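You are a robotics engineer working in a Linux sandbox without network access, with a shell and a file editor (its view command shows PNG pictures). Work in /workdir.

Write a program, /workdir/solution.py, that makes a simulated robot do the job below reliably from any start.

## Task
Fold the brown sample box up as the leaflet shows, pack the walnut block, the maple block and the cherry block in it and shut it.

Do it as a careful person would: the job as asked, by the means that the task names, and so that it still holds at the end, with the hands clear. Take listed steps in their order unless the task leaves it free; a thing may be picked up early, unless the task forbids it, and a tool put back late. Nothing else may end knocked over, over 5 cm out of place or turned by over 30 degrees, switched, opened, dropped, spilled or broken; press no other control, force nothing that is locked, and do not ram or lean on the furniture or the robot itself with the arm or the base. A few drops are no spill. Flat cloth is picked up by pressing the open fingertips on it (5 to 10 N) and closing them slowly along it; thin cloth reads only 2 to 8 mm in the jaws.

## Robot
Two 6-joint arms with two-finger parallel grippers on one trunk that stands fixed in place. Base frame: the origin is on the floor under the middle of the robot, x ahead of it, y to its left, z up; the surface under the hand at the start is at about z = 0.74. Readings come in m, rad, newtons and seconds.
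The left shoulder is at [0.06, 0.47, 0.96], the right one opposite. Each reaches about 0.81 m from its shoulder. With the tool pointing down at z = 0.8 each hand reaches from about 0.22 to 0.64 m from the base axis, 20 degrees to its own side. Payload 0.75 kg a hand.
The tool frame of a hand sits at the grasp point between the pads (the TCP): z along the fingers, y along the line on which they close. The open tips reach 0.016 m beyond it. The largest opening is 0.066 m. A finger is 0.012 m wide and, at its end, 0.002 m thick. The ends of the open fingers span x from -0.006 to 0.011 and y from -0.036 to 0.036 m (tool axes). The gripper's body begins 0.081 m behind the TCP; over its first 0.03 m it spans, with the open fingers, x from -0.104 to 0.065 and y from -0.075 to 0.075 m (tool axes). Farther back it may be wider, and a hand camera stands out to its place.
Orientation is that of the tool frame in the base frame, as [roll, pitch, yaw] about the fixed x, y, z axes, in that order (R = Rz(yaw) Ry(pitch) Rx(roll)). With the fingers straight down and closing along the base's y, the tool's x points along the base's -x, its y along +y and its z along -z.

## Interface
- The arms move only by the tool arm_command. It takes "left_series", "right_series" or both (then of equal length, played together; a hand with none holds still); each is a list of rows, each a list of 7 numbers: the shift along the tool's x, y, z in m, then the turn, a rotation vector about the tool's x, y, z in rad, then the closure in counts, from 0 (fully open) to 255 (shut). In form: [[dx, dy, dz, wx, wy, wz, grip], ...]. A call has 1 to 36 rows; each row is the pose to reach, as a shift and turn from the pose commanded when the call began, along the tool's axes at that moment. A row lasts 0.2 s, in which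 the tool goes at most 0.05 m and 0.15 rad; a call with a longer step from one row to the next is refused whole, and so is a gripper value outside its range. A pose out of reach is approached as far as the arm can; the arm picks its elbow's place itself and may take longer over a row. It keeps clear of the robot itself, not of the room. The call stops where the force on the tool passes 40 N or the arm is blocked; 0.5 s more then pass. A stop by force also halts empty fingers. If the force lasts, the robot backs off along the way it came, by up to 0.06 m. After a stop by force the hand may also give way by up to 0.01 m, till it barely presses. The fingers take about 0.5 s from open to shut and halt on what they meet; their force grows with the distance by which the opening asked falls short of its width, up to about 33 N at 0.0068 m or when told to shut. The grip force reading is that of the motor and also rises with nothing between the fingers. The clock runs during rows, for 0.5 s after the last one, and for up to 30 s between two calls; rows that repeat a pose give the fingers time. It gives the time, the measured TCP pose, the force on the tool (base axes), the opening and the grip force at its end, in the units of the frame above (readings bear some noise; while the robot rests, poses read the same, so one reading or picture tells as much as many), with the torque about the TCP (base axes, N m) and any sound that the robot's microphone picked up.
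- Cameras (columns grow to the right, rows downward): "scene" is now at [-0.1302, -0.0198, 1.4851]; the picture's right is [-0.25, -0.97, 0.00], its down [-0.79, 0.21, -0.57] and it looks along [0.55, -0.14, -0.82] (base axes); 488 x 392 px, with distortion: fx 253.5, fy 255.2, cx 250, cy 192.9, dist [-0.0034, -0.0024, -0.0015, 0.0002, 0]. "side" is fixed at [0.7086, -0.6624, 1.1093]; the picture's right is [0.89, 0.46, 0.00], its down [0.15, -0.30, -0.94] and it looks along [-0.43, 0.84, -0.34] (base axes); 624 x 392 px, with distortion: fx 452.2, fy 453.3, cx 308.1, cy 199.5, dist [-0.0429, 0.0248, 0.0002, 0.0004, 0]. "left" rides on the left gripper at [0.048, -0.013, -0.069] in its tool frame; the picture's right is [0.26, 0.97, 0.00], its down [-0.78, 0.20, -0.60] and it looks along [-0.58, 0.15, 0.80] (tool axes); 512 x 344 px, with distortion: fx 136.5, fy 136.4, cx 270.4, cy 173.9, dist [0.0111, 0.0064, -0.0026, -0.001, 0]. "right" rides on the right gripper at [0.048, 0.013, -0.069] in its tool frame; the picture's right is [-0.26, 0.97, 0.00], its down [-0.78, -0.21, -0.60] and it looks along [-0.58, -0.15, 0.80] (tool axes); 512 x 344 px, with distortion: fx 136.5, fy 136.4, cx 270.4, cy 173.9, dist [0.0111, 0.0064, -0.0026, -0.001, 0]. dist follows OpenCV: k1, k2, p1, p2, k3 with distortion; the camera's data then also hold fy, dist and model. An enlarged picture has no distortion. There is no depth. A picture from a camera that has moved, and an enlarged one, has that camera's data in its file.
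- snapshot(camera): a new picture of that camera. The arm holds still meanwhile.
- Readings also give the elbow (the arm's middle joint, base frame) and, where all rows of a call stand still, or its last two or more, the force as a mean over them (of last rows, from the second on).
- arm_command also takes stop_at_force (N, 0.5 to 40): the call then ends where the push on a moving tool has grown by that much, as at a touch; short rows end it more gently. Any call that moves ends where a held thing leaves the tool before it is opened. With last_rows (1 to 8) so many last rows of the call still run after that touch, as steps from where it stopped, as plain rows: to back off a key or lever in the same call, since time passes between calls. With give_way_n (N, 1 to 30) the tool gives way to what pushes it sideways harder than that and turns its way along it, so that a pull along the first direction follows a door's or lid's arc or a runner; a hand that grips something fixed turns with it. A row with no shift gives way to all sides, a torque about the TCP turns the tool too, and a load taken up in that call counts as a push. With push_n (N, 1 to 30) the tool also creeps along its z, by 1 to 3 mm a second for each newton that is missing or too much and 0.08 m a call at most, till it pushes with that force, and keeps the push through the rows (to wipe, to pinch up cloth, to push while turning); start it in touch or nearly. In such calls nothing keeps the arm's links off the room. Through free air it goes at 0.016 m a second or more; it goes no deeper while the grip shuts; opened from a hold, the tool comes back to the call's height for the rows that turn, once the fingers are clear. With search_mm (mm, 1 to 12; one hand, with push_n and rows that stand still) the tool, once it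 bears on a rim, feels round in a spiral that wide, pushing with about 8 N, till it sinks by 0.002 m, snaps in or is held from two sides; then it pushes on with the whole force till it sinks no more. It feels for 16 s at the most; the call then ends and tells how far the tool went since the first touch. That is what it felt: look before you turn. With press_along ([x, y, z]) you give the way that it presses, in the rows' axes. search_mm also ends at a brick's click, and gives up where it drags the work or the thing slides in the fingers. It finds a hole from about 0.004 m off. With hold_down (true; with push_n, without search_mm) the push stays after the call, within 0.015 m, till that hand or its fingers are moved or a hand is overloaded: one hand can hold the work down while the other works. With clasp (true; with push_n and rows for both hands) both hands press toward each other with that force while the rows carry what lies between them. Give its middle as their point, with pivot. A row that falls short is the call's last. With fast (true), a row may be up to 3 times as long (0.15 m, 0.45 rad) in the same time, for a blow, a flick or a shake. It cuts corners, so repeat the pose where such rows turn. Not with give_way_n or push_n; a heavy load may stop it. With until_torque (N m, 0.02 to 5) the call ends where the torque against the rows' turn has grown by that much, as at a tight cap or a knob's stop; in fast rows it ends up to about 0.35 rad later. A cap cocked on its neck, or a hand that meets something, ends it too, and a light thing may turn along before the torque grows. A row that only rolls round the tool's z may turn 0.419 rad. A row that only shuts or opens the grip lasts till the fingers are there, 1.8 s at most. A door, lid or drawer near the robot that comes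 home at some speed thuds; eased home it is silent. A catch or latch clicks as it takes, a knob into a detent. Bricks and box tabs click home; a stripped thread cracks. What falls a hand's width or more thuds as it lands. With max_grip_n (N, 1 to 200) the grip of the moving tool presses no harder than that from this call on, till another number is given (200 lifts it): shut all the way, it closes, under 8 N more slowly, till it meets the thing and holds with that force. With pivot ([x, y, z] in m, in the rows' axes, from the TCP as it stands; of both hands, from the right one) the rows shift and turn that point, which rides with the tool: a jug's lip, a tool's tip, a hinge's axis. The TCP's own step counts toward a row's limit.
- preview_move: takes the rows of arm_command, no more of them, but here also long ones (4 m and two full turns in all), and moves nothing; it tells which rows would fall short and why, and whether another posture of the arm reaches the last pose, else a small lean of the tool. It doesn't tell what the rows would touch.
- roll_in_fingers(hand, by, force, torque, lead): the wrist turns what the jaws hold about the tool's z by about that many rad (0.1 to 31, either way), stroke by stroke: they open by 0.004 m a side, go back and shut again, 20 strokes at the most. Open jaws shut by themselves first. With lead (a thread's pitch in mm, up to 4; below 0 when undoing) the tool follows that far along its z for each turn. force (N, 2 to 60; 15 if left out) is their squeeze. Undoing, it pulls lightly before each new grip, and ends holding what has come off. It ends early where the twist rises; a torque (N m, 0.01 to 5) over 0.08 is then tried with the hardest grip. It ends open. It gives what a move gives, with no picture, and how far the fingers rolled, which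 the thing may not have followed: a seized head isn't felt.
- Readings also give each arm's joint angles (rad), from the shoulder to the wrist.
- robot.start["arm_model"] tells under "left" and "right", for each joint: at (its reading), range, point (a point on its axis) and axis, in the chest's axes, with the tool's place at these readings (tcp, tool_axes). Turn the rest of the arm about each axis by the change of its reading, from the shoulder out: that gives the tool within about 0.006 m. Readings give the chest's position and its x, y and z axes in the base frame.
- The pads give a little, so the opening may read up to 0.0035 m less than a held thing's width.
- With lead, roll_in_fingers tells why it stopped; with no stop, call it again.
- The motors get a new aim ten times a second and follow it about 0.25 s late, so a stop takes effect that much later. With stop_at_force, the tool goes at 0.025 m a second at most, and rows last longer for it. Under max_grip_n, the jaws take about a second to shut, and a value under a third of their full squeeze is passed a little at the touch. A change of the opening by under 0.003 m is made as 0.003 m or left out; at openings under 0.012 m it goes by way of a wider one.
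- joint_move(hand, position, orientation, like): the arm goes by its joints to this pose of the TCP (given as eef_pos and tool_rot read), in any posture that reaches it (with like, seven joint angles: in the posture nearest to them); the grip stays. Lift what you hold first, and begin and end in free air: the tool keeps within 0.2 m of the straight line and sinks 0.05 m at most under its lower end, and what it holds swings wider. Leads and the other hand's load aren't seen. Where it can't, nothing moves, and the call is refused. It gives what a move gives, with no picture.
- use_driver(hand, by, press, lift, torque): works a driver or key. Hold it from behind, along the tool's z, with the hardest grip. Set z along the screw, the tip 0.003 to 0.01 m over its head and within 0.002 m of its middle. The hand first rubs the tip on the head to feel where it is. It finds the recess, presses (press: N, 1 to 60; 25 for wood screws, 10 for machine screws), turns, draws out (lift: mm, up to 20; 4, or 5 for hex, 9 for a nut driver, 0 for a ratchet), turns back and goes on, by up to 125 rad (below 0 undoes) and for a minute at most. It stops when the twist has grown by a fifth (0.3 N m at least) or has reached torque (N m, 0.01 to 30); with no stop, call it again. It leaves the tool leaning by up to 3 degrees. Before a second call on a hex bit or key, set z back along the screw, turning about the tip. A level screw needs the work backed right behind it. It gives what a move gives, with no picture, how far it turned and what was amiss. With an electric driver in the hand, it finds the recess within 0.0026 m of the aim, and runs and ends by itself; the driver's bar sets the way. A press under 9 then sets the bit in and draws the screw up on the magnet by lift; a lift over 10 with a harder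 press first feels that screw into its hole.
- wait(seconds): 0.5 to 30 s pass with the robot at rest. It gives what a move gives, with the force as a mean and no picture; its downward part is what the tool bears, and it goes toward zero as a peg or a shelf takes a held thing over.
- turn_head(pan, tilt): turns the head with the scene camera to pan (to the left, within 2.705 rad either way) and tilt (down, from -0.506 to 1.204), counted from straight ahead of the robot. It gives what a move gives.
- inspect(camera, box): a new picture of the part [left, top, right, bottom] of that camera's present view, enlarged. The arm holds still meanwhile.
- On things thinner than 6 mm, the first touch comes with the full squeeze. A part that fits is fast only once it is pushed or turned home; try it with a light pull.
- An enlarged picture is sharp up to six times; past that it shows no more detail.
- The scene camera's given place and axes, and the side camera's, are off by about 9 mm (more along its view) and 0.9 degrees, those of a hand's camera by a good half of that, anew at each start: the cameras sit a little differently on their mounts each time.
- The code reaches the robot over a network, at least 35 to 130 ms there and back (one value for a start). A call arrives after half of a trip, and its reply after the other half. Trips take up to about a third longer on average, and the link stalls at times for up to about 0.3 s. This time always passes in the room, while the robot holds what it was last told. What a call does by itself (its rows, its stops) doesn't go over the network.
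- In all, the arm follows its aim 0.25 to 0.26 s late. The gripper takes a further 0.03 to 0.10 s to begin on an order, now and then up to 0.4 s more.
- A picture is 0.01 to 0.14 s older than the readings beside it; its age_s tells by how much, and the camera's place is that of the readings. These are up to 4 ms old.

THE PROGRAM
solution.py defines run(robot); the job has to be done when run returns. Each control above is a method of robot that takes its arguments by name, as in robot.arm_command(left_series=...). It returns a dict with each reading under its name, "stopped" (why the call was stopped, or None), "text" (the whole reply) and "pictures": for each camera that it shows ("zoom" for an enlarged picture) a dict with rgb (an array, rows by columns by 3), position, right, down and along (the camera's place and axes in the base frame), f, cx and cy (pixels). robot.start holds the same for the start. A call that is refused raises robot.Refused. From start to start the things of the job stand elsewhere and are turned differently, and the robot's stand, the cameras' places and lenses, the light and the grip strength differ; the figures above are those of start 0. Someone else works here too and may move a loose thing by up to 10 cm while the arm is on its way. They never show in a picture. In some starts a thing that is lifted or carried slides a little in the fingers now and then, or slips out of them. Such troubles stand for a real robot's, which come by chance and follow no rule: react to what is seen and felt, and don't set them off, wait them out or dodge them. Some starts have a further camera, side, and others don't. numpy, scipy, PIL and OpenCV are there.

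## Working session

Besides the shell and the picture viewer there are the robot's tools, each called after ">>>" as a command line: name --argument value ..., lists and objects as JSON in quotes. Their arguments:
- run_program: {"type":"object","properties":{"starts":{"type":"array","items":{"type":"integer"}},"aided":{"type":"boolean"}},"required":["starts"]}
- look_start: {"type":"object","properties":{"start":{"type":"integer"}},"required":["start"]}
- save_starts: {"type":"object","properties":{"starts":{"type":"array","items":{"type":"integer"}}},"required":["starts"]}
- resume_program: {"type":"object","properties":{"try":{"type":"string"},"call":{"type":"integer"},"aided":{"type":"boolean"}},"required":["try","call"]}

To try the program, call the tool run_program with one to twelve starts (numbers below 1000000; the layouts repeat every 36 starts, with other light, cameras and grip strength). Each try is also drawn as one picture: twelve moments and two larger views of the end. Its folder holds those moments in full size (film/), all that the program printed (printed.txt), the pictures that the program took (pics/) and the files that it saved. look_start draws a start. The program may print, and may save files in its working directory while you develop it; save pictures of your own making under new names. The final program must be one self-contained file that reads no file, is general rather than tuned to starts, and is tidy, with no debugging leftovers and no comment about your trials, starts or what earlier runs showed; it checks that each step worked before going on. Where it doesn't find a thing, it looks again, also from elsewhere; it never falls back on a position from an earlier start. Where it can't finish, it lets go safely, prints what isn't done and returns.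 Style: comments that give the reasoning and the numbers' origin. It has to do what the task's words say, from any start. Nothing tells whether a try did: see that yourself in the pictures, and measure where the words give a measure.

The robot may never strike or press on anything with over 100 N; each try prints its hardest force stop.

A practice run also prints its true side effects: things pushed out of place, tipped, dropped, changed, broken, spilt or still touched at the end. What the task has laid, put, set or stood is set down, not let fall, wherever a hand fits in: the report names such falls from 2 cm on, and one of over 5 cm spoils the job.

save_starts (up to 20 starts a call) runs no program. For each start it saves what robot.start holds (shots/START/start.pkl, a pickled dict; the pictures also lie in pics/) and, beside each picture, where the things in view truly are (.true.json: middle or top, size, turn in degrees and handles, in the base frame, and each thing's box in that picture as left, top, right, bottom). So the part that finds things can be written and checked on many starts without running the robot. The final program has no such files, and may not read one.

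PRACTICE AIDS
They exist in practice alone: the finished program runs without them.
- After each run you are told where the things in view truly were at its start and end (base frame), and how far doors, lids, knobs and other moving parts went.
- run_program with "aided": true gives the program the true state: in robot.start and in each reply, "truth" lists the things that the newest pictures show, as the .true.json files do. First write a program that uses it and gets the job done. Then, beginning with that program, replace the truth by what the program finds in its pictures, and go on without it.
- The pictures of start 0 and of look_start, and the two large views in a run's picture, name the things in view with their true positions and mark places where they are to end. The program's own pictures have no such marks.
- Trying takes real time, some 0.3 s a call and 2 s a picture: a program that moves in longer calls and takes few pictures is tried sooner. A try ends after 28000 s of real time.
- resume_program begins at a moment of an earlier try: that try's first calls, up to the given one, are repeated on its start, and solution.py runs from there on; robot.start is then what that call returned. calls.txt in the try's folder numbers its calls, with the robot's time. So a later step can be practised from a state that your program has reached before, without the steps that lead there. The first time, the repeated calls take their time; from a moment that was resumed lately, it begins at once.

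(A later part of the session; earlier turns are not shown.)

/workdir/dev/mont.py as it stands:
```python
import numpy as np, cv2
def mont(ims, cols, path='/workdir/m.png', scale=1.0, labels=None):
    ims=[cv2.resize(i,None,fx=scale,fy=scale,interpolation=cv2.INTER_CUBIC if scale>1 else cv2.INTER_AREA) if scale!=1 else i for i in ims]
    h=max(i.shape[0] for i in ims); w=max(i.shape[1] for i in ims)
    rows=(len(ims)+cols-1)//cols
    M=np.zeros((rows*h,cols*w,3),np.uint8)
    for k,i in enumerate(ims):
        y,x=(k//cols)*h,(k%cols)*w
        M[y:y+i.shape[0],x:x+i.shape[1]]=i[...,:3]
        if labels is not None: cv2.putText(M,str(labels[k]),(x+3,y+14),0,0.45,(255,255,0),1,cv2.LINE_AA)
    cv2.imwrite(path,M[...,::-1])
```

```bash
cd /workdir; ls; ls runs | tail -8; wc -l src/*.py dev/*.py; cat dev/mk.sh
```

```text
dev
m.png
m2.png
pics
runs
shots
solution.py
src
start0
022_start1
023_start1
024_start1
025_start1
025_start5
025_start9
026_start5
027_start5
   306 src/a_core.py
    84 src/b_box.py
   154 src/c_vision.py
   314 src/d_job.py
   132 src/z_dev.py
    58 dev/an1.py
    34 dev/an2.py
    15 dev/an3.py
    15 dev/an4.py
    13 dev/an5.py
   105 dev/b0.py
    66 dev/base0.py
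    29 dev/cal_exp.py
    27 dev/e1.py
    13 dev/e2.py
    21 dev/e3.py
    10 dev/e4.py
    14 dev/e5.py
    28 dev/e6.py
    27 dev/e7.py
    29 dev/e8.py
    15 dev/e9.py
    73 dev/exp_base.py
    60 dev/flat0.py
    39 dev/kin0.py
    28 dev/lg.py
   710 dev/lib1.py
   990 dev/lib2.py
    11 dev/mont.py
   159 dev/old_vision0.py
   108 dev/prim.py
    22 dev/rect.py
    47 dev/s2.py
     2 dev/x1.py
     2 dev/x2.py
  3760 total
#!/bin/bash
# usage: mk.sh experiment.py
cd /workdir; cat src/a_core.py src/b_box.py src/c_vision.py src/d_job.py src/z_dev.py > dev/lib2.py; cat dev/lib2.py $1 > solution.py; python3 -c "import ast;ast.parse(open('/workdir/solution.py').read())"
```

```bash
cd /workdir; cat src/a_core.py src/b_box.py
```

```text
import functools
import itertools

import cv2
import numpy as np
from scipy.optimize import least_squares
from scipy.spatial import ConvexHull, cKDTree
from scipy.spatial.transform import Rotation

MM = 1e-3
TABLE = 0.74


class Trouble(Exception):
    """A step has failed and cannot be put right."""


# ---------------------------------------------------------------- geometry

def unit(v):
    v = np.asarray(v, float)
    return v / (np.linalg.norm(v, axis=-1, keepdims=True) + 1e-12)


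def rot(vector):
    return cv2.Rodrigues(np.asarray(vector, float))[0]


def rotvec(R):
    return Rotation.from_matrix(R).as_rotvec()


def rot_y(a):
    c, s = np.cos(a), np.sin(a)
    return np.array([[c, 0, s], [0, 1, 0], [-s, 0, c]])


def rot_z(a):
    c, s = np.cos(a), np.sin(a)
    return np.array([[c, -s, 0], [s, c, 0], [0, 0, 1]])


def pose(p=(0, 0, 0), R=np.eye(3)):
    T = np.eye(4)
    T[:3, :3], T[:3, 3] = R, p
    return T


def inverse(T):
    return pose(-T[:3, :3].T @ T[:3, 3], T[:3, :3].T)


def twist(x):
    return pose(x[:3], rot(x[3:]))


def untwist(T):
    return np.r_[T[:3, 3], rotvec(T[:3, :3])]


def apply(T, points):
    return np.asarray(points) @ T[:3, :3].T + T[:3, 3]


def moved(T, shift):
    return pose(T[:3, 3] + shift, T[:3, :3])


def blend(A, B, s):
    return pose(A[:3, 3] * (1 - s) + B[:3, 3] * s, A[:3, :3] @ rot(s * rotvec(A[:3, :3].T @ B[:3, :3])))


def apart(A, B):
    """Distance and angle between two poses."""
    return np.linalg.norm(A[:3, 3] - B[:3, 3]), np.linalg.norm(rotvec(A[:3, :3].T @ B[:3, :3]))


def wrap(a, period=2 * np.pi):
    return (a + period / 2) % period - period / 2


def heading(degrees):
    return np.array([np.cos(np.radians(degrees)), np.sin(np.radians(degrees)), 0])


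def lean(toward, by, jaws):
    """Tool axes of a hand that points down, is turned by `jaws` from its start
    orientation and then leans its body `by` toward a heading (all in degrees)."""
    return rot(np.radians(by) * heading(toward + 90)) @ rot_z(np.radians(jaws)) @ rot_y(np.pi)


# ---------------------------------------------------------------- the arms

# Link lengths and joint ranges are those of robot.start["arm_model"].
UPPER_ARM, FOREARM, WRIST_TO_TCP = np.array([0.0596, 0, 0.3]), 0.3, 0.1998
JOINT_LOW = np.array([-3.054, -1.815, 0.035, -3.054, -1.833, -3.054])
JOINT_HIGH = np.array([3.054, 1.222, 3.107, 3.054, 2.199, 3.054])
# All plans place the middle of the fingertips, which lies here in the tool frame.
TIP = pose([0.0025, 0, 0.016])
OPEN = 0.066
# N m per rad of the joints' servos, from their sag under the arm's weight.
STIFFNESS = np.array([210, 280, 350, 80, 100, 30])


class Arm:
    """One arm: its kinematics, its calibration and a model of its soft joints."""

    def __init__(self, name):
        self.name = name
        self.sign = -1 if name == "left" else 1
        self.shoulder = np.array([0.06, -0.47 * self.sign, 0.96])
        self.offsets, self.shift, self.mount = np.zeros(6), np.zeros(3), np.eye(4)
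        self.q = self.aim = self.goal = None
        self.width = self.opening = OPEN
        # A joint comes to rest short of its aim by sag + friction * (way it moved).
        # Both grow with the load: columns are 1 and the weight's torque.
        self.sag = np.array([[0, 0], [6, 2.8], [6, 0], [0, 6], [0, 10], [0, 0]]) * 1e-3
        self.friction = np.array([[2.5, 0], [12.5, 1], [9, 0], [5, 0], [5, 0], [3, 0]]) * 1e-3
        self.rests, self.unsure = [], False

    def chain(self, q):
        """TCP pose, Jacobian and (shoulder, elbow, wrist) of the ideal arm."""
        s = self.sign
        R0 = rot_z(s * q[0])
        R1 = R0 @ rot_y(q[1])
        R2 = R1 @ rot_y(q[2])
        R4 = R2 @ rot_z(s * q[3]) @ rot_y(q[4])
        R5 = R4 @ rot_z(s * q[5])
        elbow = self.shoulder + R1 @ UPPER_ARM
        wrist = elbow + R2[:, 2] * FOREARM
        tcp = wrist + R5[:, 2] * WRIST_TO_TCP
        axes = np.array([s * R0[:, 2], R1[:, 1], R2[:, 1], s * R2[:, 2], R4[:, 1], s * R5[:, 2]])
        points = np.array([self.shoulder, self.shoulder, elbow, wrist, wrist, wrist])
        return pose(tcp, R5), np.vstack([np.cross(axes, tcp - points).T, axes.T]), points[1:4]

    def tip(self, q=None):
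        """Where the fingertips truly are at these joint readings."""
        return moved(self.chain((self.q if q is None else q) + self.offsets)[0], self.shift) @ TIP

    def joints_for(self, tip, near=None):
        """The joint readings that put the fingertips there, or None if there are none."""
        T = moved(tip, -self.shift) @ inverse(TIP)
        wrist = T[:3, 3] - WRIST_TO_TCP * T[:3, 2] - self.shoulder
        out, upper = np.hypot(*wrist[:2]), np.linalg.norm(UPPER_ARM)
        cosine = (wrist @ wrist - upper ** 2 - FOREARM ** 2) / (2 * upper * FOREARM)
        if abs(cosine) > 1:
            return None
        swing, bend, crank = np.arctan2(wrist[1], wrist[0]), np.arccos(cosine), np.arctan2(*UPPER_ARM[::2])
        rise = np.arctan2(out, wrist[2]) - np.arctan2(FOREARM * np.sin(bend), upper + FOREARM * cosine)
        M = (rot_z(swing) @ rot_y(rise + bend)).T @ T[:3, :3]
        s = self.sign
        options = [np.array([s * swing, rise - crank, bend + crank, s * np.arctan2(f * M[1, 2], f * M[0, 2]),
                             f * np.arccos(np.clip(M[2, 2], -1, 1)), s * np.arctan2(f * M[2, 1], -f * M[2, 0])])
                   - self.offsets for f in (1, -1)]
        q = options[0] if near is None else min(options, key=lambda o: np.abs(o - near).sum())
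        return q if (q > JOINT_LOW + 0.03).all() and (q < JOINT_HIGH - 0.03).all() else None

    def load(self, q):
        """Rows of (1, torque of the arm's weight) for each joint; the masses are estimates."""
        T, J, (shoulder, elbow, wrist) = self.chain(q)
        masses = np.array([0.8, 0.73, 0.11, 0.6])
        centres = np.array([shoulder + 0.7 * (elbow - shoulder), elbow + 0.63 * (wrist - elbow),
                            wrist + 0.04 * T[:3, 2], wrist + 0.11 * T[:3, 2] - 0.015 * T[:3, 0]])
        torque = np.zeros(6)
        for j, (point, first) in enumerate([(shoulder, 0), (elbow, 1), (wrist, 2), (wrist, 2), (wrist, 3)], 1):
            torque[j] = J[3:, j] @ np.cross(masses[first:] @ (centres[first:] - point), [0, 0, -9.81])
        return np.column_stack([np.ones(6), torque])

    def play(self, q):
        """Sag and half the width of the friction's dead band at this posture."""
        load = self.load(q)
        return (self.sag * load).sum(1), (self.friction * np.abs(load)).sum(1)

    def learn(self, way):
        """Take in where the joints came to rest after a free move, and refit sag and friction."""
        sag, friction = self.play(self.q)
        self.rests.append((self.q - self.aim, way, self.load(self.q)))
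        errors, ways, loads = (np.array(x) for x in zip(*self.rests[-40:]))
        for j in range(6):
            rows = np.abs(ways[:, j]) > 0.99
            load, w = loads[rows, j], ways[rows, j]
            left = errors[rows, j] - load @ self.sag[j] + w * (np.abs(load) @ self.friction[j])
            A = np.column_stack([np.ones(len(w)), -w])
            change = np.linalg.solve(A.T @ A + 1.5 * np.eye(2), A.T @ left)
            self.sag[j, 0] += change[0]
            self.friction[j, 0] = max(self.friction[j, 0] + change[1], 1e-3)

    def read(self, reply):
        q = np.delete(reply[self.name + "_joint angles"], 2)
        T, J, _ = self.chain(q)
        # The position is read ten times as finely as the angles, so it refines them.
        self.q = q + np.linalg.pinv(J[:3]) @ (reply[self.name + "_eef_pos"] - T[:3, 3])
        self.width = reply[self.name + "_gripper_width"]
        self.force = np.array(reply[self.name + "_ft_force"])

    def aims(self, postures, pushes):
        """The aims that take the joints through these postures, pushing with these forces."""
        way, last, aims = self.way, self.planned, []
        for q, push in zip(postures, pushes):
            # A joint counts as having turned round after 3 mrad; less would only chatter.
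            way = np.clip(way + (q - last) / 0.0015, -1, 1)
            sag, friction = self.play(q)
            torque = self.chain(q)[1][:3].T @ push
            aims.append(np.clip(q - sag + friction * way + torque / STIFFNESS, JOINT_LOW + 0.004, JOINT_HIGH - 0.004))
            last = q
        return aims, way


class Point:
    """A waypoint: fingertip pose, jaw opening, push in N, and the step per 0.2 s row on the way to it."""

    def __init__(self, tip, opening=None, push=(0, 0, 0), step=0.02, dwell=0, by_joints=False):
        self.tip, self.opening, self.push = tip, opening, np.array(push, float)
        self.step, self.dwell, self.by_joints = step, dwell, by_joints


class Body:
    """The robot's two arms, moved along waypoints in true coordinates."""

    def __init__(self, robot):
        self.robot = robot
        self.left, self.right = self.arms = Arm("left"), Arm("right")
        self.heard = ""
        self.read(robot.start)
        for arm in self.arms:
            self.take_up(arm)

    def read(self, reply):
        self.reply = reply
        for arm in self.arms:
            arm.read(reply)

    @staticmethod
    def rows(arm, points):
        """Posture, opening and push for each row of a path that begins where the arm is."""
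        q, opening, push, rows = arm.planned, arm.opening, arm.push, []
        for point in points:
            start, q_start = arm.tip(q), q
            distance, angle = apart(start, point.tip)
            # Turning about the tips swings the wrist, 0.2 m up, so it counts as a way too.
            count = max(distance / point.step, angle / min(0.11, point.step / 0.1), 1)
            if point.by_joints:
                q_end = arm.joints_for(point.tip)
                if q_end is None:
                    raise Trouble(f"the {arm.name} hand cannot reach {point.tip[:3, 3].round(3)}")
                count = max(count, np.abs(q_end - q).max() / 0.13)
            count = int(np.ceil(count))
            new_opening = opening if point.opening is None else point.opening
            for s in np.arange(1, count + 1) / count:
                new = q_start + s * (q_end - q_start) if point.by_joints else arm.joints_for(blend(start, point.tip, s), q)
                if new is None or np.abs(new - q).max() > 1:
                    raise Trouble(f"the {arm.name} hand cannot go straight to {point.tip[:3, 3].round(3)}")
                q = new
                rows.append((q, opening + s * (new_opening - opening), push + s * (point.push - push)))
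            opening, push = new_opening, point.push
            rows += rows[-1:] * point.dwell
        return rows

    def move(self, paths, learn=False, **options):
        """Play the paths ({arm: waypoints}) together; returns why they were stopped, or None."""
        plans, ways = {}, {}
        for arm, points in paths.items():
            postures, openings, pushes = zip(*self.rows(arm, points))
            aims, ways[arm] = arm.aims(postures, pushes)
            plan, last = [], arm.aim
            for aim, opening in zip(aims, openings):
                # Crossing the dead band may make a row longer than is allowed: split it.
                distance, angle = apart(arm.chain(last)[0], arm.chain(aim)[0])
                parts = int(max(distance / 0.047, angle / 0.14)) + 1
                plan += [(last + (aim - last) * (k + 1) / parts, opening) for k in range(parts)]
                last = aim
            plans[arm], arm.push, arm.planned, arm.way = plan, pushes[-1], postures[-1], ways[arm]
        length = max(map(len, plans.values()))
        for first in range(0, length, 36):
            series = {}
            for arm, plan in plans.items():
                part = (plan + plan[-1:] * length)[first:min(first + 36, length)]
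                back = inverse(arm.chain(arm.aim)[0])
                series[arm.name + "_series"] = [
                    untwist(back @ arm.chain(aim)[0]).tolist() + [int(round(255 * (1 - opening / OPEN)))]
                    for aim, opening in part]
                arm.aim, arm.opening = part[-1]
            self.read(self.robot.arm_command(**series, **options))
            self.heard += self.reply["text"]
            short = "out of reach" in self.reply["text"]
            if self.reply["stopped"] or short:
                for arm in plans:
                    self.take_up(arm)
                return self.reply["stopped"] or "out of reach"
        if learn:
            for arm in plans:
                arm.learn(ways[arm])
        return None

    def take_up(self, arm):
        """After a stop the robot aims at the pose it measured."""
        arm.aim, arm.planned, arm.push, arm.way = arm.q.copy(), arm.q.copy(), np.zeros(3), np.zeros(6)

    def fix_aim(self, arm, tip):
        """Go by joint_move, the one absolute command, after which the arm's aim is known exactly."""
        q = arm.joints_for(tip)
        T = arm.chain(q)[0]
        self.read(self.robot.joint_move(hand=arm.name, position=T[:3, 3].tolist(), like=np.insert(q, 2, 0).tolist(),
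                                        orientation=Rotation.from_matrix(T[:3, :3]).as_euler("xyz").tolist()))
        self.take_up(arm)
        arm.aim, arm.unsure = q, False


# ---------------------------------------------------------------- the box

CARD = 3 * MM


def mirrored(half):
    return half + [(-x, y) for x, y in half[::-1]]


def cut():
    """The flat blank as measured in enlarged pictures: for each panel its parent, a point of its
    crease, the heading from there across the panel, and its corners. In mm from the middle
    of the floor, with y toward the lid. Creases lie at half the card's thickness."""
    panels = {
        "floor": (None, (0, 0), 0, mirrored([(81.5, -81.5), (81.5, 81.5)])),
        "front wall": ("floor", (0, -81.5), -90, mirrored([(82.5, -126.5), (82.5, -81.5)])),
        "wall top": ("front wall", (0, -126.5), -90, mirrored([(78.6, -133.3), (78.6, -126.5)])),
        "inner wall": ("wall top", (0, -133.3), -90, mirrored([(76, -176.1), (78.3, -133.3)])),
        "back wall": ("floor", (0, 81.5), 90, mirrored([(82.5, 81.5), (82.5, 126.5)])),
        "lid": ("back wall", (0, 126.5), 90, mirrored([(77.8, 126.5), (77.8, 279.2)])),
        "flap": ("lid", (0, 279.2), 90, mirrored([(72.7, 279.2), (61.2, 316)]))}
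    far = {
        "side": ("floor", (81.5, 0), 0, [(81.5, -78.6), (126.6, -78.6), (126.6, 78.6), (81.5, 78.6)]),
        "front ear": ("side", (104.5, -78.3), -90, [(84.2, -136.7), (114.8, -136.7), (124.7, -116.9), (124.7, -78.3), (84.2, -78.3)]),
        "back ear": ("side", (104.5, 78.3), 90, [(84.2, 78.3), (124.7, 78.3), (124.7, 110.3), (114.8, 130.6), (84.2, 130.6)]),
        "wing": ("lid", (77, 215), 0, [(77, 133.3), (84.2, 134.4), (92.3, 139.8), (102.2, 151.5), (114.4, 172.4), (114.4, 258.4), (77, 272.4)])}
    for name, (parent, (x, y), out, corners) in far.items():
        panels["far " + name] = ("far " + parent if parent in far else parent, (x, y), out, corners)
        panels["near " + name] = ("near " + parent if parent in far else parent, (-x, y), 180 - out, [(-a, b) for a, b in corners[::-1]])
    return panels


PANELS = cut()
FLAT = {name: pose(np.r_[point, 0] * MM, rot_z(np.radians(out))) for name, (_, point, out, _) in PANELS.items()}
CORNERS = {name: apply(inverse(FLAT[name]), np.c_[panel[3], np.zeros(len(panel[3]))] * MM) for name, panel in PANELS.items()}
DEPTH = {name: corners[:, 0].max() / MM for name, corners in CORNERS.items()}


def on_table(x, y, yaw, height=CARD / 2):
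    return pose([x, y, TABLE + height], rot_z(yaw))


def yaw_of(T):
    return np.arctan2(T[1, 0], T[0, 0])


class Box:
    """Where the box's floor lies and how far each crease is folded, in degrees."""

    def __init__(self, place, angles=()):
        self.place = place
        self.angles = {**dict.fromkeys(PANELS, 0.0), **dict(angles)}

    def crease(self, name):
        """Frame on a panel's crease: x runs on from the parent, z is the parent's inside."""
        parent = PANELS[name][0]
        return self.place if parent is None else self.panel(parent) @ inverse(FLAT[parent]) @ FLAT[name]

    def panel(self, name):
        return self.crease(name) @ pose(R=rot_y(-np.radians(self.angles[name])))

    def corners(self, name):
        return apply(self.panel(name), CORNERS[name])

    def at(self, x, y, height=3):
        """The point at x, y mm in the floor's frame and so many mm over the table."""
        return apply(self.place, np.array([x, y, height]) * MM - [0, 0, CARD / 2])


def cos_sin(degrees):
    return np.cos(np.radians(degrees)), np.sin(np.radians(degrees))


def across(crease, u, z, width, tilt=0, aside=0, flip=1):
    """Fingertip pose with the jaws closing across a crease. The low corner of the outer finger's
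    end lies at (u, z) mm from the crease. The hand leans outward by `tilt` degrees and toward
    the crease's y by `aside`; `flip` says whether the tool's y points outward."""
    c, s = cos_sin(tilt)
    out, down = np.array([c, 0, -s]), np.array([-s, 0, -c])
    R = rot(-np.radians(aside) * out) @ np.column_stack([np.cross(flip * out, down), flip * out, down])
    corner = width / 2 * out + 6 * np.clip(aside / 5, -1, 1) * np.sign(R[1, 0]) * R[:, 0]
    return crease @ pose((np.array([u, 0, z]) - corner) * MM, R)
```

```bash
cd /workdir; cat src/d_job.py
```

```text
# ---------------------------------------------------------------- the job

BLOCKS = ("walnut", "maple", "cherry")
BLOCK = np.array([100, 36, 18]) * MM
# Here both arms reach all creases, and a hand at the near ones clears the robot's deck.
WORK = on_table(0.38, -0.05, 0)
UP = np.array([0, 0, 1.0])
# N m that a crease 150 mm long takes while it gives way.
CREASE_TORQUE = 0.17
# Hand poses that look at the blank from many postures: x, y, z, lean's heading, lean, jaws' turn.
CALIBRATION = [(0.32, 0.22, 0.88, 90, 10, 60), (0.38, 0.10, 0.85, 170, 30, 0), (0.36, 0.0, 0.85, 115, 30, 30),
               (0.33, 0.10, 0.86, 120, 15, -40), (0.30, 0.18, 0.86, -30, 15, -70), (0.40, 0.12, 0.85, 60, 30, -70),
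               (0.34, 0.02, 0.84, 120, 25, -130), (0.33, 0.16, 0.86, 70, 45, -90)]


def outline(place, half, step=0.01):
    """Points that cover a rectangle on the table."""
    x, y = np.meshgrid(*(np.linspace(-h, h, int(2 * h / step) + 2) for h in half[:2]))
    return apply(place, np.column_stack([x.ravel(), y.ravel(), 0 * x.ravel()]))[:, :2]


def footprint(place):
    """Points that cover the flat blank."""
    return np.vstack([outline(place @ pose([0, y * MM, 0]), np.array(half) * MM)
                      for y, half in ((-3, (127, 134)), (203, (115, 70)), (68, (78, 248)))])


def gap(a, b):
    return cKDTree(a).query(b)[0].min()


class Job:
    def __init__(self, robot):
        self.robot, self.body = robot, Body(robot)
        self.left, self.right = self.arms = self.body.arms
        self.box, self.blocks, self.leaflet = None, {}, None

    # ------------------------------------------------------------ moving

    def move(self, paths, **options):
        """True if the paths were played to their end."""
        stopped = self.body.move(paths, **options)
        if stopped:
            for arm in paths:
                arm.unsure = True
        return not stopped

    def rest(self, arm):
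        return pose([0.32, -0.40 * arm.sign, 1.0], lean(0, 0, 0))

    def safe_height(self):
        return max(self.box.corners(name)[:, 2].max() for name in PANELS) + 0.045 if self.box else 0.9

    def rise(self, *arms):
        """Take the hands straight up till they are over everything."""
        paths = {}
        for arm in arms:
            tip = arm.tip(arm.planned)
            paths[arm] = [Point(moved(tip, UP * max(self.safe_height() - tip[2, 3], 0.004)), step=0.015)]
        self.move(paths, max_grip_n=200)
        for arm in arms:
            if arm.unsure:
                self.body.fix_aim(arm, moved(arm.tip(), 0.02 * UP))

    def travel(self, goals, opening=None):
        """Bring hands that are in free air over their goals."""
        paths = {arm: [Point(moved(tip, UP * max(self.safe_height() - tip[2, 3], 0)), opening, step=0.04, by_joints=True)]
                 for arm, tip in goals.items()}
        if not self.move(paths, learn=True):
            raise Trouble("a hand was stopped on its way: " + str(self.body.reply["stopped"]))

    def retire(self, *arms):
        self.travel({arm: self.rest(arm) for arm in arms})

    @staticmethod
    def easiest(arm, options):
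        """Of equally good paths (lists of tip poses) the one in reach that rolls the wrist least."""
        rated = []
        for tips in options:
            postures = [arm.joints_for(moved(tip, height * UP)) for tip in tips for height in (0, 0.07)]
            if all(q is not None for q in postures):
                rated.append((np.abs(np.array(postures)[:, 5]).max(), len(rated), tips))
        return min(rated)[2] if rated else None

    def poke(self, arm, points, least=0):
        """Poses of a shut hand at these points, leaning to its own side as little as reach allows."""
        for by in range(least, 46, 5):
            tips = self.easiest(arm, [[pose(p, lean(-90 * arm.sign, by, 90 * arm.sign)) for p in points]])
            if tips:
                return tips
        return None

    def press(self, goals, force):
        """Set shut fingertips down at their goals and leave them pressing."""
        self.travel(goals, 0.0)
        return self.move({arm: [Point(moved(tip, 0.006 * UP), step=0.015), Point(tip, push=-force * UP, step=0.003)]
                          for arm, tip in goals.items()})

    def hold(self, arm, x, y, force=21):
        """Pin the box to the table. The hand leans out of the other's way, with its big camera behind it."""
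        R = self.box.place[:3, :3] @ lean(-90 * arm.sign, 30, -90 * arm.sign)
        self.press({arm: pose(self.box.at(x, y, 5), R)}, force)

    # ------------------------------------------------------------ blocks

    def grips(self, arm, places, most=20, height=6):
        """Tip poses for holding a block across its width at each of its places, or None."""
        for by in range(0, most + 1, 5):
            options = []
            for way, turn in itertools.product((1, -1), (0, 180)):
                grip = pose([0, 0, height * MM - BLOCK[2] / 2 + 0.006 * np.sin(np.radians(by))], lean(0, way * by, turn))
                for ends in itertools.product((0, np.pi), repeat=len(places) - 1):
                    options.append([place @ pose(R=rot_z(end)) @ grip for place, end in zip(places, (0, *ends))])
            tips = self.easiest(arm, options)
            if tips:
                return tips
        return None

    def off_leaflet(self, tip):
        """Whether an open hand at this pose is clear of the leaflet, which leans back by 30 degrees."""
        corners = apply(tip, np.array([(0, 42, 0), (0, -42, 0), (20, 80, -97), (20, -80, -97), (-20, 80, -97),
                                       (-20, -80, -97), (-104, 20, -115), (-104, -20, -115), (66, 0, -80)]) * MM)
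        foot, low, high = self.leaflet
        beside = (corners[:, 1] < low - 0.05) | (corners[:, 1] > high + 0.05)
        return (beside | (corners[:, 0] < foot - 0.015 + 0.4 * (corners[:, 2] - TABLE))).all()

    def free_spot(self, name, arm):
        """The nearest place on this arm's side where a block is out of the way of the folding."""
        taken = np.vstack([footprint(blend(self.box.place, WORK, s)) for s in (0, 0.33, 0.67, 1)]
                          + [outline(WORK, (0.06, 0.6))]
                          + [outline(place, BLOCK / 2) for other, place in self.blocks.items() if other != name])
        middle = np.mean(self.leaflet[1:])
        spots = [on_table(x, y * -arm.sign, 0, BLOCK[2] / 2) for y in np.arange(0.2, 0.62, 0.01) for x in (0.51, 0.53)]
        for spot in spots:
            # The table is 1.17 m wide, and the leaflet stands at its middle.
            if (abs(spot[1, 3] - middle) < 0.53 and gap(taken, outline(spot, BLOCK / 2)) > 0.033
                    and (spot[0, 3] + 0.07 < self.leaflet[0] or abs(spot[1, 3] - middle) > 0.26)):
                return spot
        return None

    def pull(self, name):
        """Draw a block that is too far out toward the nearer arm, with a fingertip on its top."""
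        top = self.blocks[name][:3, 3] + UP * (BLOCK[2] / 2 + 0.002)
        arm = min(self.arms, key=lambda a: np.linalg.norm(a.shoulder - top))
        toward = np.degrees(np.arctan2(*(arm.shoulder - top)[1::-1]))
        others = np.vstack([footprint(self.box.place)] + [outline(p, BLOCK / 2) for n, p in self.blocks.items() if n != name])
        ways = [0.05 * heading(toward + turn) for turn in (0, -25, 25, -50, 50)]
        way = max(ways, key=lambda w: min(gap(others, outline(moved(self.blocks[name], w), BLOCK / 2)), 0.02))
        for by in range(20, 56, 5):
            tips = self.easiest(arm, [[pose(p, lean(toward, by, toward + 180)) for p in (top, top + way)]])
            if tips:
                self.press({arm: tips[0]}, 8)
                self.move({arm: [Point(tips[1], push=-8 * UP + 3 * unit(way), step=0.006)]})
                self.rise(arm)
                return self.retire(arm)
        raise Trouble(f"the {name} block is out of reach")

    def carry(self, name, arm, tips, height, grip=25):
        """Take a block at the first pose and set it down at the second; False if it was lost."""
        start, end = tips
        self.travel({arm: moved(start, 0.07 * UP)}, OPEN)
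        if not self.still_there(name, arm):
            return False
        held = self.move({arm: [Point(moved(start, 0.02 * UP), step=0.015), Point(start, step=0.006)]})
        held = held and self.move({arm: [Point(start, 0.0, dwell=4)]}, max_grip_n=grip) and 0.03 < arm.width < 0.04
        held = held and self.move({arm: [Point(moved(start, height * UP), step=0.012),
                                         Point(moved(end, height * UP), step=0.025, by_joints=True)]}) and arm.width > 0.03
        if held:
            self.move({arm: [Point(moved(end, 0.006 * UP), step=0.012), Point(moved(end, -0.001 * UP), step=0.003, dwell=1)]})
        self.move({arm: [Point(arm.tip(arm.planned), 0.042, dwell=2)]})
        self.rise(arm)
        return held

    def clear_table(self):
        """The blank has to be pulled out to where the blocks lie, so they are put aside first."""
        parked = set()
        for _ in range(12):
            self.find_blocks()
            todo = [name for name in BLOCKS if name not in parked]
            if not todo:
                return
            plans = []
            for name, arm in itertools.product(todo, self.arms):
                spot = self.free_spot(name, arm)
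                tips = spot is not None and self.grips(arm, [self.blocks[name], spot], 25)
                if tips and self.off_leaflet(tips[0]):
                    plans.append((np.linalg.norm(self.blocks[name][:3, 3] - arm.shoulder), name, arm, tips))
            if plans:
                _, name, arm, tips = min(plans, key=lambda plan: plan[0])
                if self.carry(name, arm, tips, 0.03):
                    parked.add(name)
                self.retire(arm)
            else:
                self.pull(min(todo, key=lambda name: self.blocks[name][0, 3]))
        raise Trouble("the blocks could not be put aside")

    # ------------------------------------------------------------ placing the box

    def place_box(self, left_at, right_at, within=0.012):
        """Slide the box to the work place under two fingertips; each takes the first of its spots in reach."""
        for _ in range(4):
            there = Box(WORK)
            if max(np.linalg.norm(self.box.at(0, y) - there.at(0, y)) for y in (-130, 270)) < within:
                return
            paths = {}
            for arm, spots in ((self.left, left_at), (self.right, right_at)):
                for spot in spots:
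                    ends = [box.at(*spot, 5) for box in (self.box, there)]
                    if arm not in paths and ends[0][0] > 0.26 and self.poke(arm, ends, 15):
                        paths[arm] = self.poke(arm, ends, 15)
            if len(paths) < 2:
                break
            self.press({arm: tips[0] for arm, tips in paths.items()}, 10)
            ways = {arm: tips[1][:3, 3] - tips[0][:3, 3] for arm, tips in paths.items()}
            longest = max(np.linalg.norm(way) for way in ways.values())
            # Card slides on the table with a friction of 0.4.
            self.move({arm: [Point(blend(*paths[arm], s), push=-10 * UP + 4 * unit(ways[arm]), step=1)
                             for s in np.linspace(0, 1, int(longest / 0.006) + 3)] for arm in paths})
            self.rise(*self.arms)
            self.retire(*self.arms)
            self.look()
        raise Trouble("the box could not be brought to the work place")

    def place_blank(self):
        self.look()
        self.place_box([(x, y) for x in (0, 30, 60, 100) for y in (220, 180)], [(x, y) for x in (0, 30, 60, 100) for y in (-50, -10)])

    # ------------------------------------------------------------ folding

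    def stance(self, arm, name, along, aside, tilt=8):
        """The frame at a spot on a crease, and a function that places the hand in it."""
        crease = moved(self.box.crease(name), self.box.place[:3, 1] * along * MM)
        aside *= -arm.sign * np.sign(crease[1, 1])
        options = [functools.partial(across, crease, tilt=tilt, aside=aside, flip=flip) for flip in (1, -1)]
        if abs(crease[0, 0]) > 0.7:
            return crease, max(options, key=lambda hand: hand(0, 0, 0)[1, 0] * arm.sign)
        return crease, min(options, key=lambda hand: abs(self.roll(arm, hand(40, 0, 60))))

    @staticmethod
    def roll(arm, tip):
        q = arm.joints_for(tip)
        return 9 if q is None else q[5]

    def crack(self, arm, crease, hand, depth, grip=7, peak=48):
        """Give a flat panel its first bend; True if the pad kept its hold to the end."""
        out, force, width = crease[:3, 0], 2 * grip - 1, 58
        down = hand(depth + 4, -1.5, 66)
        self.travel({arm: down}, OPEN)
        going = self.move({arm: [Point(moved(down, 0.005 * UP), step=0.012), Point(down, push=-4 * UP, step=0.003)]})
        self.note("down", arm)
        going = going and self.move({arm: [Point(down, 0.056, -0.3 * force * out - 4 * UP, dwell=1),
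                                           Point(down, 0.034, -force * out - 4 * UP, dwell=4)]}, max_grip_n=grip)
        self.note("grip", arm)
        points = []
        for angle in np.arange(4, peak + 1, 4):
            c, s = cos_sin(angle)
            lift = CREASE_TORQUE / (depth * MM) * min(angle / 16, 1)
            points.append(Point(hand(depth * c + 1.5 * s, depth * s - 1.5 * c, width), push=-force * out + (lift - force * s) / c * UP, step=0.006))
        for k in range(0, len(points), 4):
            going = going and self.move({arm: points[k:k + 4]})
            self.note("lift", arm)
        kept = going and (arm.width > 0.038)
        tip = arm.tip(arm.planned)
        self.move({arm: [Point(tip, OPEN, dwell=1), Point(moved(tip, 0.02 * out), step=0.008)]}, max_grip_n=200)
        return kept

    def sweep(self, arm, crease, hand, depth, start, peak, dwell=0):
        """Push a panel that stands off the table round to `peak` degrees with the outer finger."""
        out, lever = crease[:3, 0], depth - 14

        def point(angle, clear=0, force=CREASE_TORQUE / (depth * MM)):
            c, s = cos_sin(angle)
            u, z = (depth * c + 1.5 * s, max(depth * s - 14, 0)) if angle < 80 else (lever * c + 1.5 * s, lever * s - 1.5 * c)
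            return Point(hand(u + clear, z, 60), push=force * (c * UP - s * out), step=0.008)

        first = point(start, 7, 0)
        self.travel({arm: first.tip}, 0.06)
        going = self.move({arm: [Point(moved(first.tip, 0.01 * UP), step=0.015), first]
                           + [point(a, -3 * np.clip((80 - a) / 30, 0, 1)) for a in np.linspace(start, peak, int((peak - start) / 6) + 2)]})
        self.note("peak", arm)
        if going and dwell:
            self.robot.wait(seconds=dwell)
        rest = 0.58 * peak - 7
        self.move({arm: [point(a, force=0) for a in np.linspace(peak, rest, int((peak - rest) / 10) + 2)] + [point(rest, 7, 0)]})
        self.rise(arm)

    def fold(self, name, arm, spot, crack_at, sweep_at, aside, wanted, peak):
        """Fold a panel till it stays at the wanted angle or over, while the other hand pins its parent."""
        holder = self.right if arm is self.left else self.left
        self.hold(holder, *spot)
        for _ in range(6):
            self.look()
            angle = self.box.angles[name]
            if angle >= wanted:
                self.rise(holder)
                return
            if angle < 9:
                self.crack(arm, *self.stance(arm, name, crack_at, aside), DEPTH[name])
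                self.rise(arm)
            else:
                self.sweep(arm, *self.stance(arm, name, sweep_at, aside), DEPTH[name], angle, peak)
        raise Trouble(f"the {name} does not stay up")

    def fold_sides(self):
        for name, x, aside in (("near side", 22, 0), ("far side", -15, 22)):
            self.fold(name, self.right, (x, 20), 15, -42, aside, 80, 166)
        self.retire(*self.arms)

    def fold_wings(self):
        for name, x, aside in (("near wing", 22, 0), ("far wing", -15, 22)):
            self.fold(name, self.left, (x, 180), -30, 27, aside, 80, 168)
        self.retire(*self.arms)
```

```bash
cd /workdir; cat src/z_dev.py dev/x1.py dev/x2.py dev/lg.py
```

```text
# ---------------------------------------------------------------- dev harness
import pickle, time, os, traceback, copy
np.set_printoptions(precision=3, suppress=True, linewidth=170)
def truth_name(n):
    n=n.replace('brown sample box ','').replace('right','far').replace('left','near').replace('lid wing','wing').replace('lid flap','flap')
    return n
def short(n): return ''.join(w[0] for w in n.split()) if ' ' in n else n
class Rec:
    def __init__(s,robot):
        s._r=robot; s.start=robot.start; s.Refused=robot.Refused; s.log=[]; s.truth={}; s.n=0; s.base=0; s.tag=''; s.t0=time.time(); s.fresh=set()
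        s._tr(robot.start)
    def _tr(s,r):
        t=r.get('truth')
        if t is None: return
        if isinstance(t,dict): t=t['things']
        s.fresh=set()
        for x in t:
            k=truth_name(x['name']); s.truth[k]=x; s.fresh.add(k)
    def __getattr__(s,k):
        if k.startswith('_'): raise AttributeError(k)
        def f(**a):
            r=getattr(s._r,k)(**a); s.n+=1; s._tr(r)
            keep=dict(r)
            if 'pictures' in keep: keep['pictures']={c:dict(p,rgb=cv2.imencode('.png',p['rgb'])[1]) for c,p in (r['pictures'] or {}).items()}
            s.log.append(dict(call=k,args=a,r=keep,tag=s.tag,n=s.base+s.n,extra=s.extra() if keep.get('pictures') else None))
            ex=[l for l in r['text'].split('\n') if l and k in('arm_command','wait','joint_move') and not l.startswith(('left_','right_','time','chest','head','left joints','right joints','stops so far'))]
            if ex: print('  !',s.base+s.n,s.tag,[x[:160] for x in ex])
            return r
        return f
    def extra(s): return None
    def place(s):
        b=s.truth['brown sample box']; yaw=np.radians(b['yaw'])
        if all(k in s.fresh for k in('front wall','back wall')):
            d=np.subtract(s.truth['back wall']['pivot'],s.truth['front wall']['pivot']); y2=np.arctan2(-d[0],d[1])
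            yaw+=np.clip(0.7*wrap(y2-yaw),-0.009,0.009)
        return on_table(b['centre'][0],b['centre'][1],yaw)
    def angles(s): return {k:s.truth[k]['now'] for k in PANELS if k in s.truth}
    def block(s,n):
        b=s.truth[n+' block']; return on_table(b['centre'][0],b['centre'][1],np.radians(b['yaw']),b['centre'][2]-TABLE)
    def state(s):
        b=s.truth['brown sample box']
        return '%s y%g t%g '%(b['centre'][:2],b['yaw'],b.get('tilt',0))+' '.join('%s%s=%.0f'%(short(k),'' if k in s.fresh else '?',v) for k,v in s.angles().items() if abs(v)>0.6)
class Aided(Job):
    verbose=True
    def hand_view(s,arm):
        v=View(s.robot.snapshot(camera=arm.name)['pictures'][arm.name])
        v.cam=inverse(arm.chain(arm.q)[0]@TIP)@v.told
        v.pose=arm.tip()@v.cam@arm.mount
        for k in (1,-1): v.hide(apply(arm.tip(),finger_corners(k,arm.width)),9)
        return v
    def zoom(s,P,half=0.2,camera='scene'):
        if camera not in s.cams:
            s.cams[camera]=View(s.robot.snapshot(camera=camera)['pictures'][camera])
        v=s.cams[camera]; u=v.pixels(np.array(P,float)); a=v.height/v.width; h=max(half*v.f[0]/np.linalg.norm(P-v.pose[:3,3]),v.width/12+.5)
        u=np.clip(u,[h,h*a],[v.width-1-h,v.height-1-h*a])
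        return s.robot.inspect(camera=camera,box=[int(u[0]-h),int(u[1]-h*a),int(u[0]+h),int(u[1]+h*a)])
    def begin(s):
        r=s.robot; s.cams={}; s.G=np.eye(4)
        r.turn_head(pan=0.0,tilt=1.0)
        for arm in s.arms: s.body.fix_aim(arm,s.rest(arm))
        s.zoom([0.42,0.05,TABLE],0.5); s.zoom([0.32,0.1,TABLE],0.3)
        B=B0=r.place(); shots=[]; blank=np.array([B0[0,3],B0[1,3],yaw_of(B0)])
        for arm in s.arms:
            m=-arm.sign
            for x,y,z,az,tilt,jaws in CALIBRATION:
                s.body.move({arm:[Point(pose([x,m*y,z],lean(m*az,tilt,m*jaws)),step=0.035,by_joints=True)]},learn=True)
                v=s.hand_view(arm); X,info,n,share=search_blank(v,inverse(v.pose)@B)
                if n>40 and share>0.7:
                    shots.append((arm,arm.q.copy(),v.cam,X,info)); B,chi=calibrate(s.arms,shots,blank)
            s.retire(arm)
        s.zoom([0.32,0.1,TABLE],0.3)
        print('cal',len(shots),'chi max',chi.max().round(1),'moved',(r.place()-B0)[:2,3])
        s.G=B@inverse(r.place()); print('G',untwist(s.G)*1000)
        v=s.cams['scene']; X,Y=np.meshgrid(np.arange(0.5,0.8,0.003),np.arange(-0.4,0.6,0.003),indexing='ij')
        im=sample(v.rgb,v.pixels(np.stack([X,Y,X*0+TABLE],-1))).min(-1); n,lab,st,_=cv2.connectedComponentsWithStats((im>0.72*np.percentile(im,95)).astype(np.uint8))
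        k=1+st[1:,4].argmax(); foot=X[lab==k].min(); row=(lab==k)&(X<foot+0.03); s.leaflet=(foot-0.01,Y[row].min(),Y[row].max()); print('leaflet',np.round(s.leaflet,3))
        s.look()
    def look(s):
        s.zoom(s.box.at(0,65) if s.box else [0.32,0.1,TABLE],0.29)
        s.box=Box(s.G@s.robot.place(),s.robot.angles())
        if s.verbose: print('    look',s.robot.base+s.robot.n,s.robot.state())
    def find_blocks(s):
        s.zoom([0.48,0.05,TABLE],0.55)
        s.blocks={n:s.G@s.robot.block(n) for n in BLOCKS}; s.box=Box(s.G@s.robot.place(),s.robot.angles())
        print('    blocks',[(n,*p[:3,3].round(3).tolist(),round(np.degrees(yaw_of(p)))) for n,p in s.blocks.items()])
    def still_there(s,name,arm):
        s.hand_view(arm); return apart(s.G@s.robot.block(name),s.blocks[name])[0]<0.005
    def note(s,what,arm,info=(),half=0.16):
        s.zoom(s.box.at(0,65),0.29)
        print('  ',what,s.robot.base+s.robot.n,((apply(inverse(s.box.place),arm.tip()[:3,3]))*1e3).round(1),((arm.tip()-arm.tip(arm.planned))[:3,3]*1e3).round(1),'w%.1f g%.1f'%(arm.width*1e3,s.body.reply[arm.name+'_gripper_force']),arm.force,s.robot.state())
    def mark(s,name):
        n=s.robot.base+s.robot.n
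        s.marks[name]=copy.deepcopy(dict(n=n,arms=[a.__dict__ for a in s.arms],truth=s.robot.truth,job=plain({k:v for k,v in s.__dict__.items() if k not in('robot','body','left','right','arms','marks')})))
        print('MARK',name,n,'t %.0f'%s.body.reply['time'])
def plain(x):
    if isinstance(x,(Box,View)): return ('obj',type(x).__name__,x.__dict__)
    if isinstance(x,dict): return {k:plain(v) for k,v in x.items()}
    return x
def unplain(x):
    if isinstance(x,tuple) and len(x)==3 and isinstance(x[0],str) and x[0]=='obj':
        o=object.__new__(globals()[x[1]]); o.__dict__.update(x[2]); return o
    if isinstance(x,dict): return {k:unplain(v) for k,v in x.items()}
    return x
def play(robot,steps,source=None,cls=None,quiet=False):
    """source: (glob of runs, mark): the run whose mark matches the present readings is taken."""
    import glob
    import sys; real=sys.stdout
    if quiet: sys.stdout=open('out.txt','w')
    robot=Rec(robot); job=(cls or Aided)(robot); job.marks={}
    if source:
        best=[]
        for f in glob.glob('/workdir/runs/%s/marks.pkl'%source[0]):
            m=pickle.load(open(f,'rb')).get(source[1])
            if m: best.append((sum(np.abs(a.q-c['q']).sum() for a,c in zip(job.arms,m['arms'])),f,m))
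        d,f,m=min(best,key=lambda b:b[0]); print('resumed',f,source[1],round(d,4))
        for a,c in zip(job.arms,m['arms']): a.__dict__.update(c)
        job.body.read(robot.start); job.__dict__.update(unplain(m['job'])); robot.base=m['n']
        for k,v in m['truth'].items(): robot.truth.setdefault(k,v)
    robot.extra=lambda:dict(q=[a.q.copy() for a in job.arms],width=[a.width for a in job.arms],cal=[(a.offsets,a.shift,a.mount) for a in job.arms],G=getattr(job,'G',None),truth=copy.deepcopy(robot.truth),fresh=set(robot.fresh),box=job.box and (job.box.place.copy(),dict(job.box.angles)))
    try:
        for step in steps:
            name=step if isinstance(step,str) else step.__name__
            robot.tag=name; print('==',name)
            getattr(job,step)() if isinstance(step,str) else step(job)
            job.mark(name)
    except Exception: traceback.print_exc(file=__import__('sys').stdout)
    job.mark('end')
    pickle.dump(job.marks,open('marks.pkl','wb')); pickle.dump(robot.log,open('log.pkl','wb'))
    sys.stdout.flush(); sys.stdout=real
    print('real s',round(time.time()-robot.t0),'calls',robot.n)
def run(robot):
    play(robot,['begin','clear_table','place_blank','fold_sides'])
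def run(robot):
    play(robot,['place_blank','fold_sides','fold_wings'],('025_*','place_blank'),quiet=True)
import sys,pickle
sys.path.insert(0,'/workdir/dev')
from lib2 import *
from mont import mont
def load(run):
    log=pickle.load(open(f'/workdir/runs/{run}/log.pkl','rb')); marks=pickle.load(open(f'/workdir/runs/{run}/marks.pkl','rb'))
    arms=[Arm('left'),Arm('right')]
    for a,c in zip(arms,marks['end']['arms']): a.__dict__.update(c)
    return log,marks,arms
def true_box(e):
    r=object.__new__(Rec); r.truth=e['extra']['truth']; r.fresh=e['extra']['fresh']; return Box(e['extra']['G']@r.place(),r.angles())
def pic(e):
    k,p=list(e['r']['pictures'].items())[0]; return dict(p,rgb=cv2.imdecode(p['rgb'],1))
def pics(run,ns,cols=3,scale=1.0):
    log=load(run)[0]; es=[e for e in log if e['n'] in ns and e['r'].get('pictures')]
    mont([pic(e)['rgb'] for e in es],cols,labels=[e['n'] for e in es],scale=scale)
if __name__=='__main__':
    if sys.argv[1]=='p':
        ns=[int(x) for x in sys.argv[3:]] if '-' not in sys.argv[3] else range(int(sys.argv[3].split('-')[0]),int(sys.argv[3].split('-')[1])+1)
        pics(sys.argv[2],ns,int(os.environ.get('C',3)),float(os.environ.get('S',1)))
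    else:
        run,k,name,lo,hi=sys.argv[1:6]; log,marks,arms=load(run); arm=arms['lr'.index(k)]; box=None
        for e in log:
            if e['extra'] and e['extra']['G'] is not None: box=true_box(e)
            if int(lo)<=e['n']<=int(hi) and e['call']=='arm_command' and arm.name+'_series' in e['args']:
                arm.read(e['r']); T=inverse(box.crease(name))@arm.tip(); f=np.sign(T[0,1])
                t=[(T[:3,3]+s*f*T[:3,1]*arm.width/2)[[0,2]]*1e3 for s in(-1,1)]
                print(e['n'],len(e['args'][arm.name+'_series']),'in',t[0].round(1),'out',t[1].round(1),'w %.1f'%(arm.width*1e3),'cmd %.1f'%(66*(1-e['args'][arm.name+'_series'][-1][6]/255)),'g',e['r'][arm.name+'_gripper_force'],'F',arm.force,'M',e['r'][arm.name+'_torque'])
```

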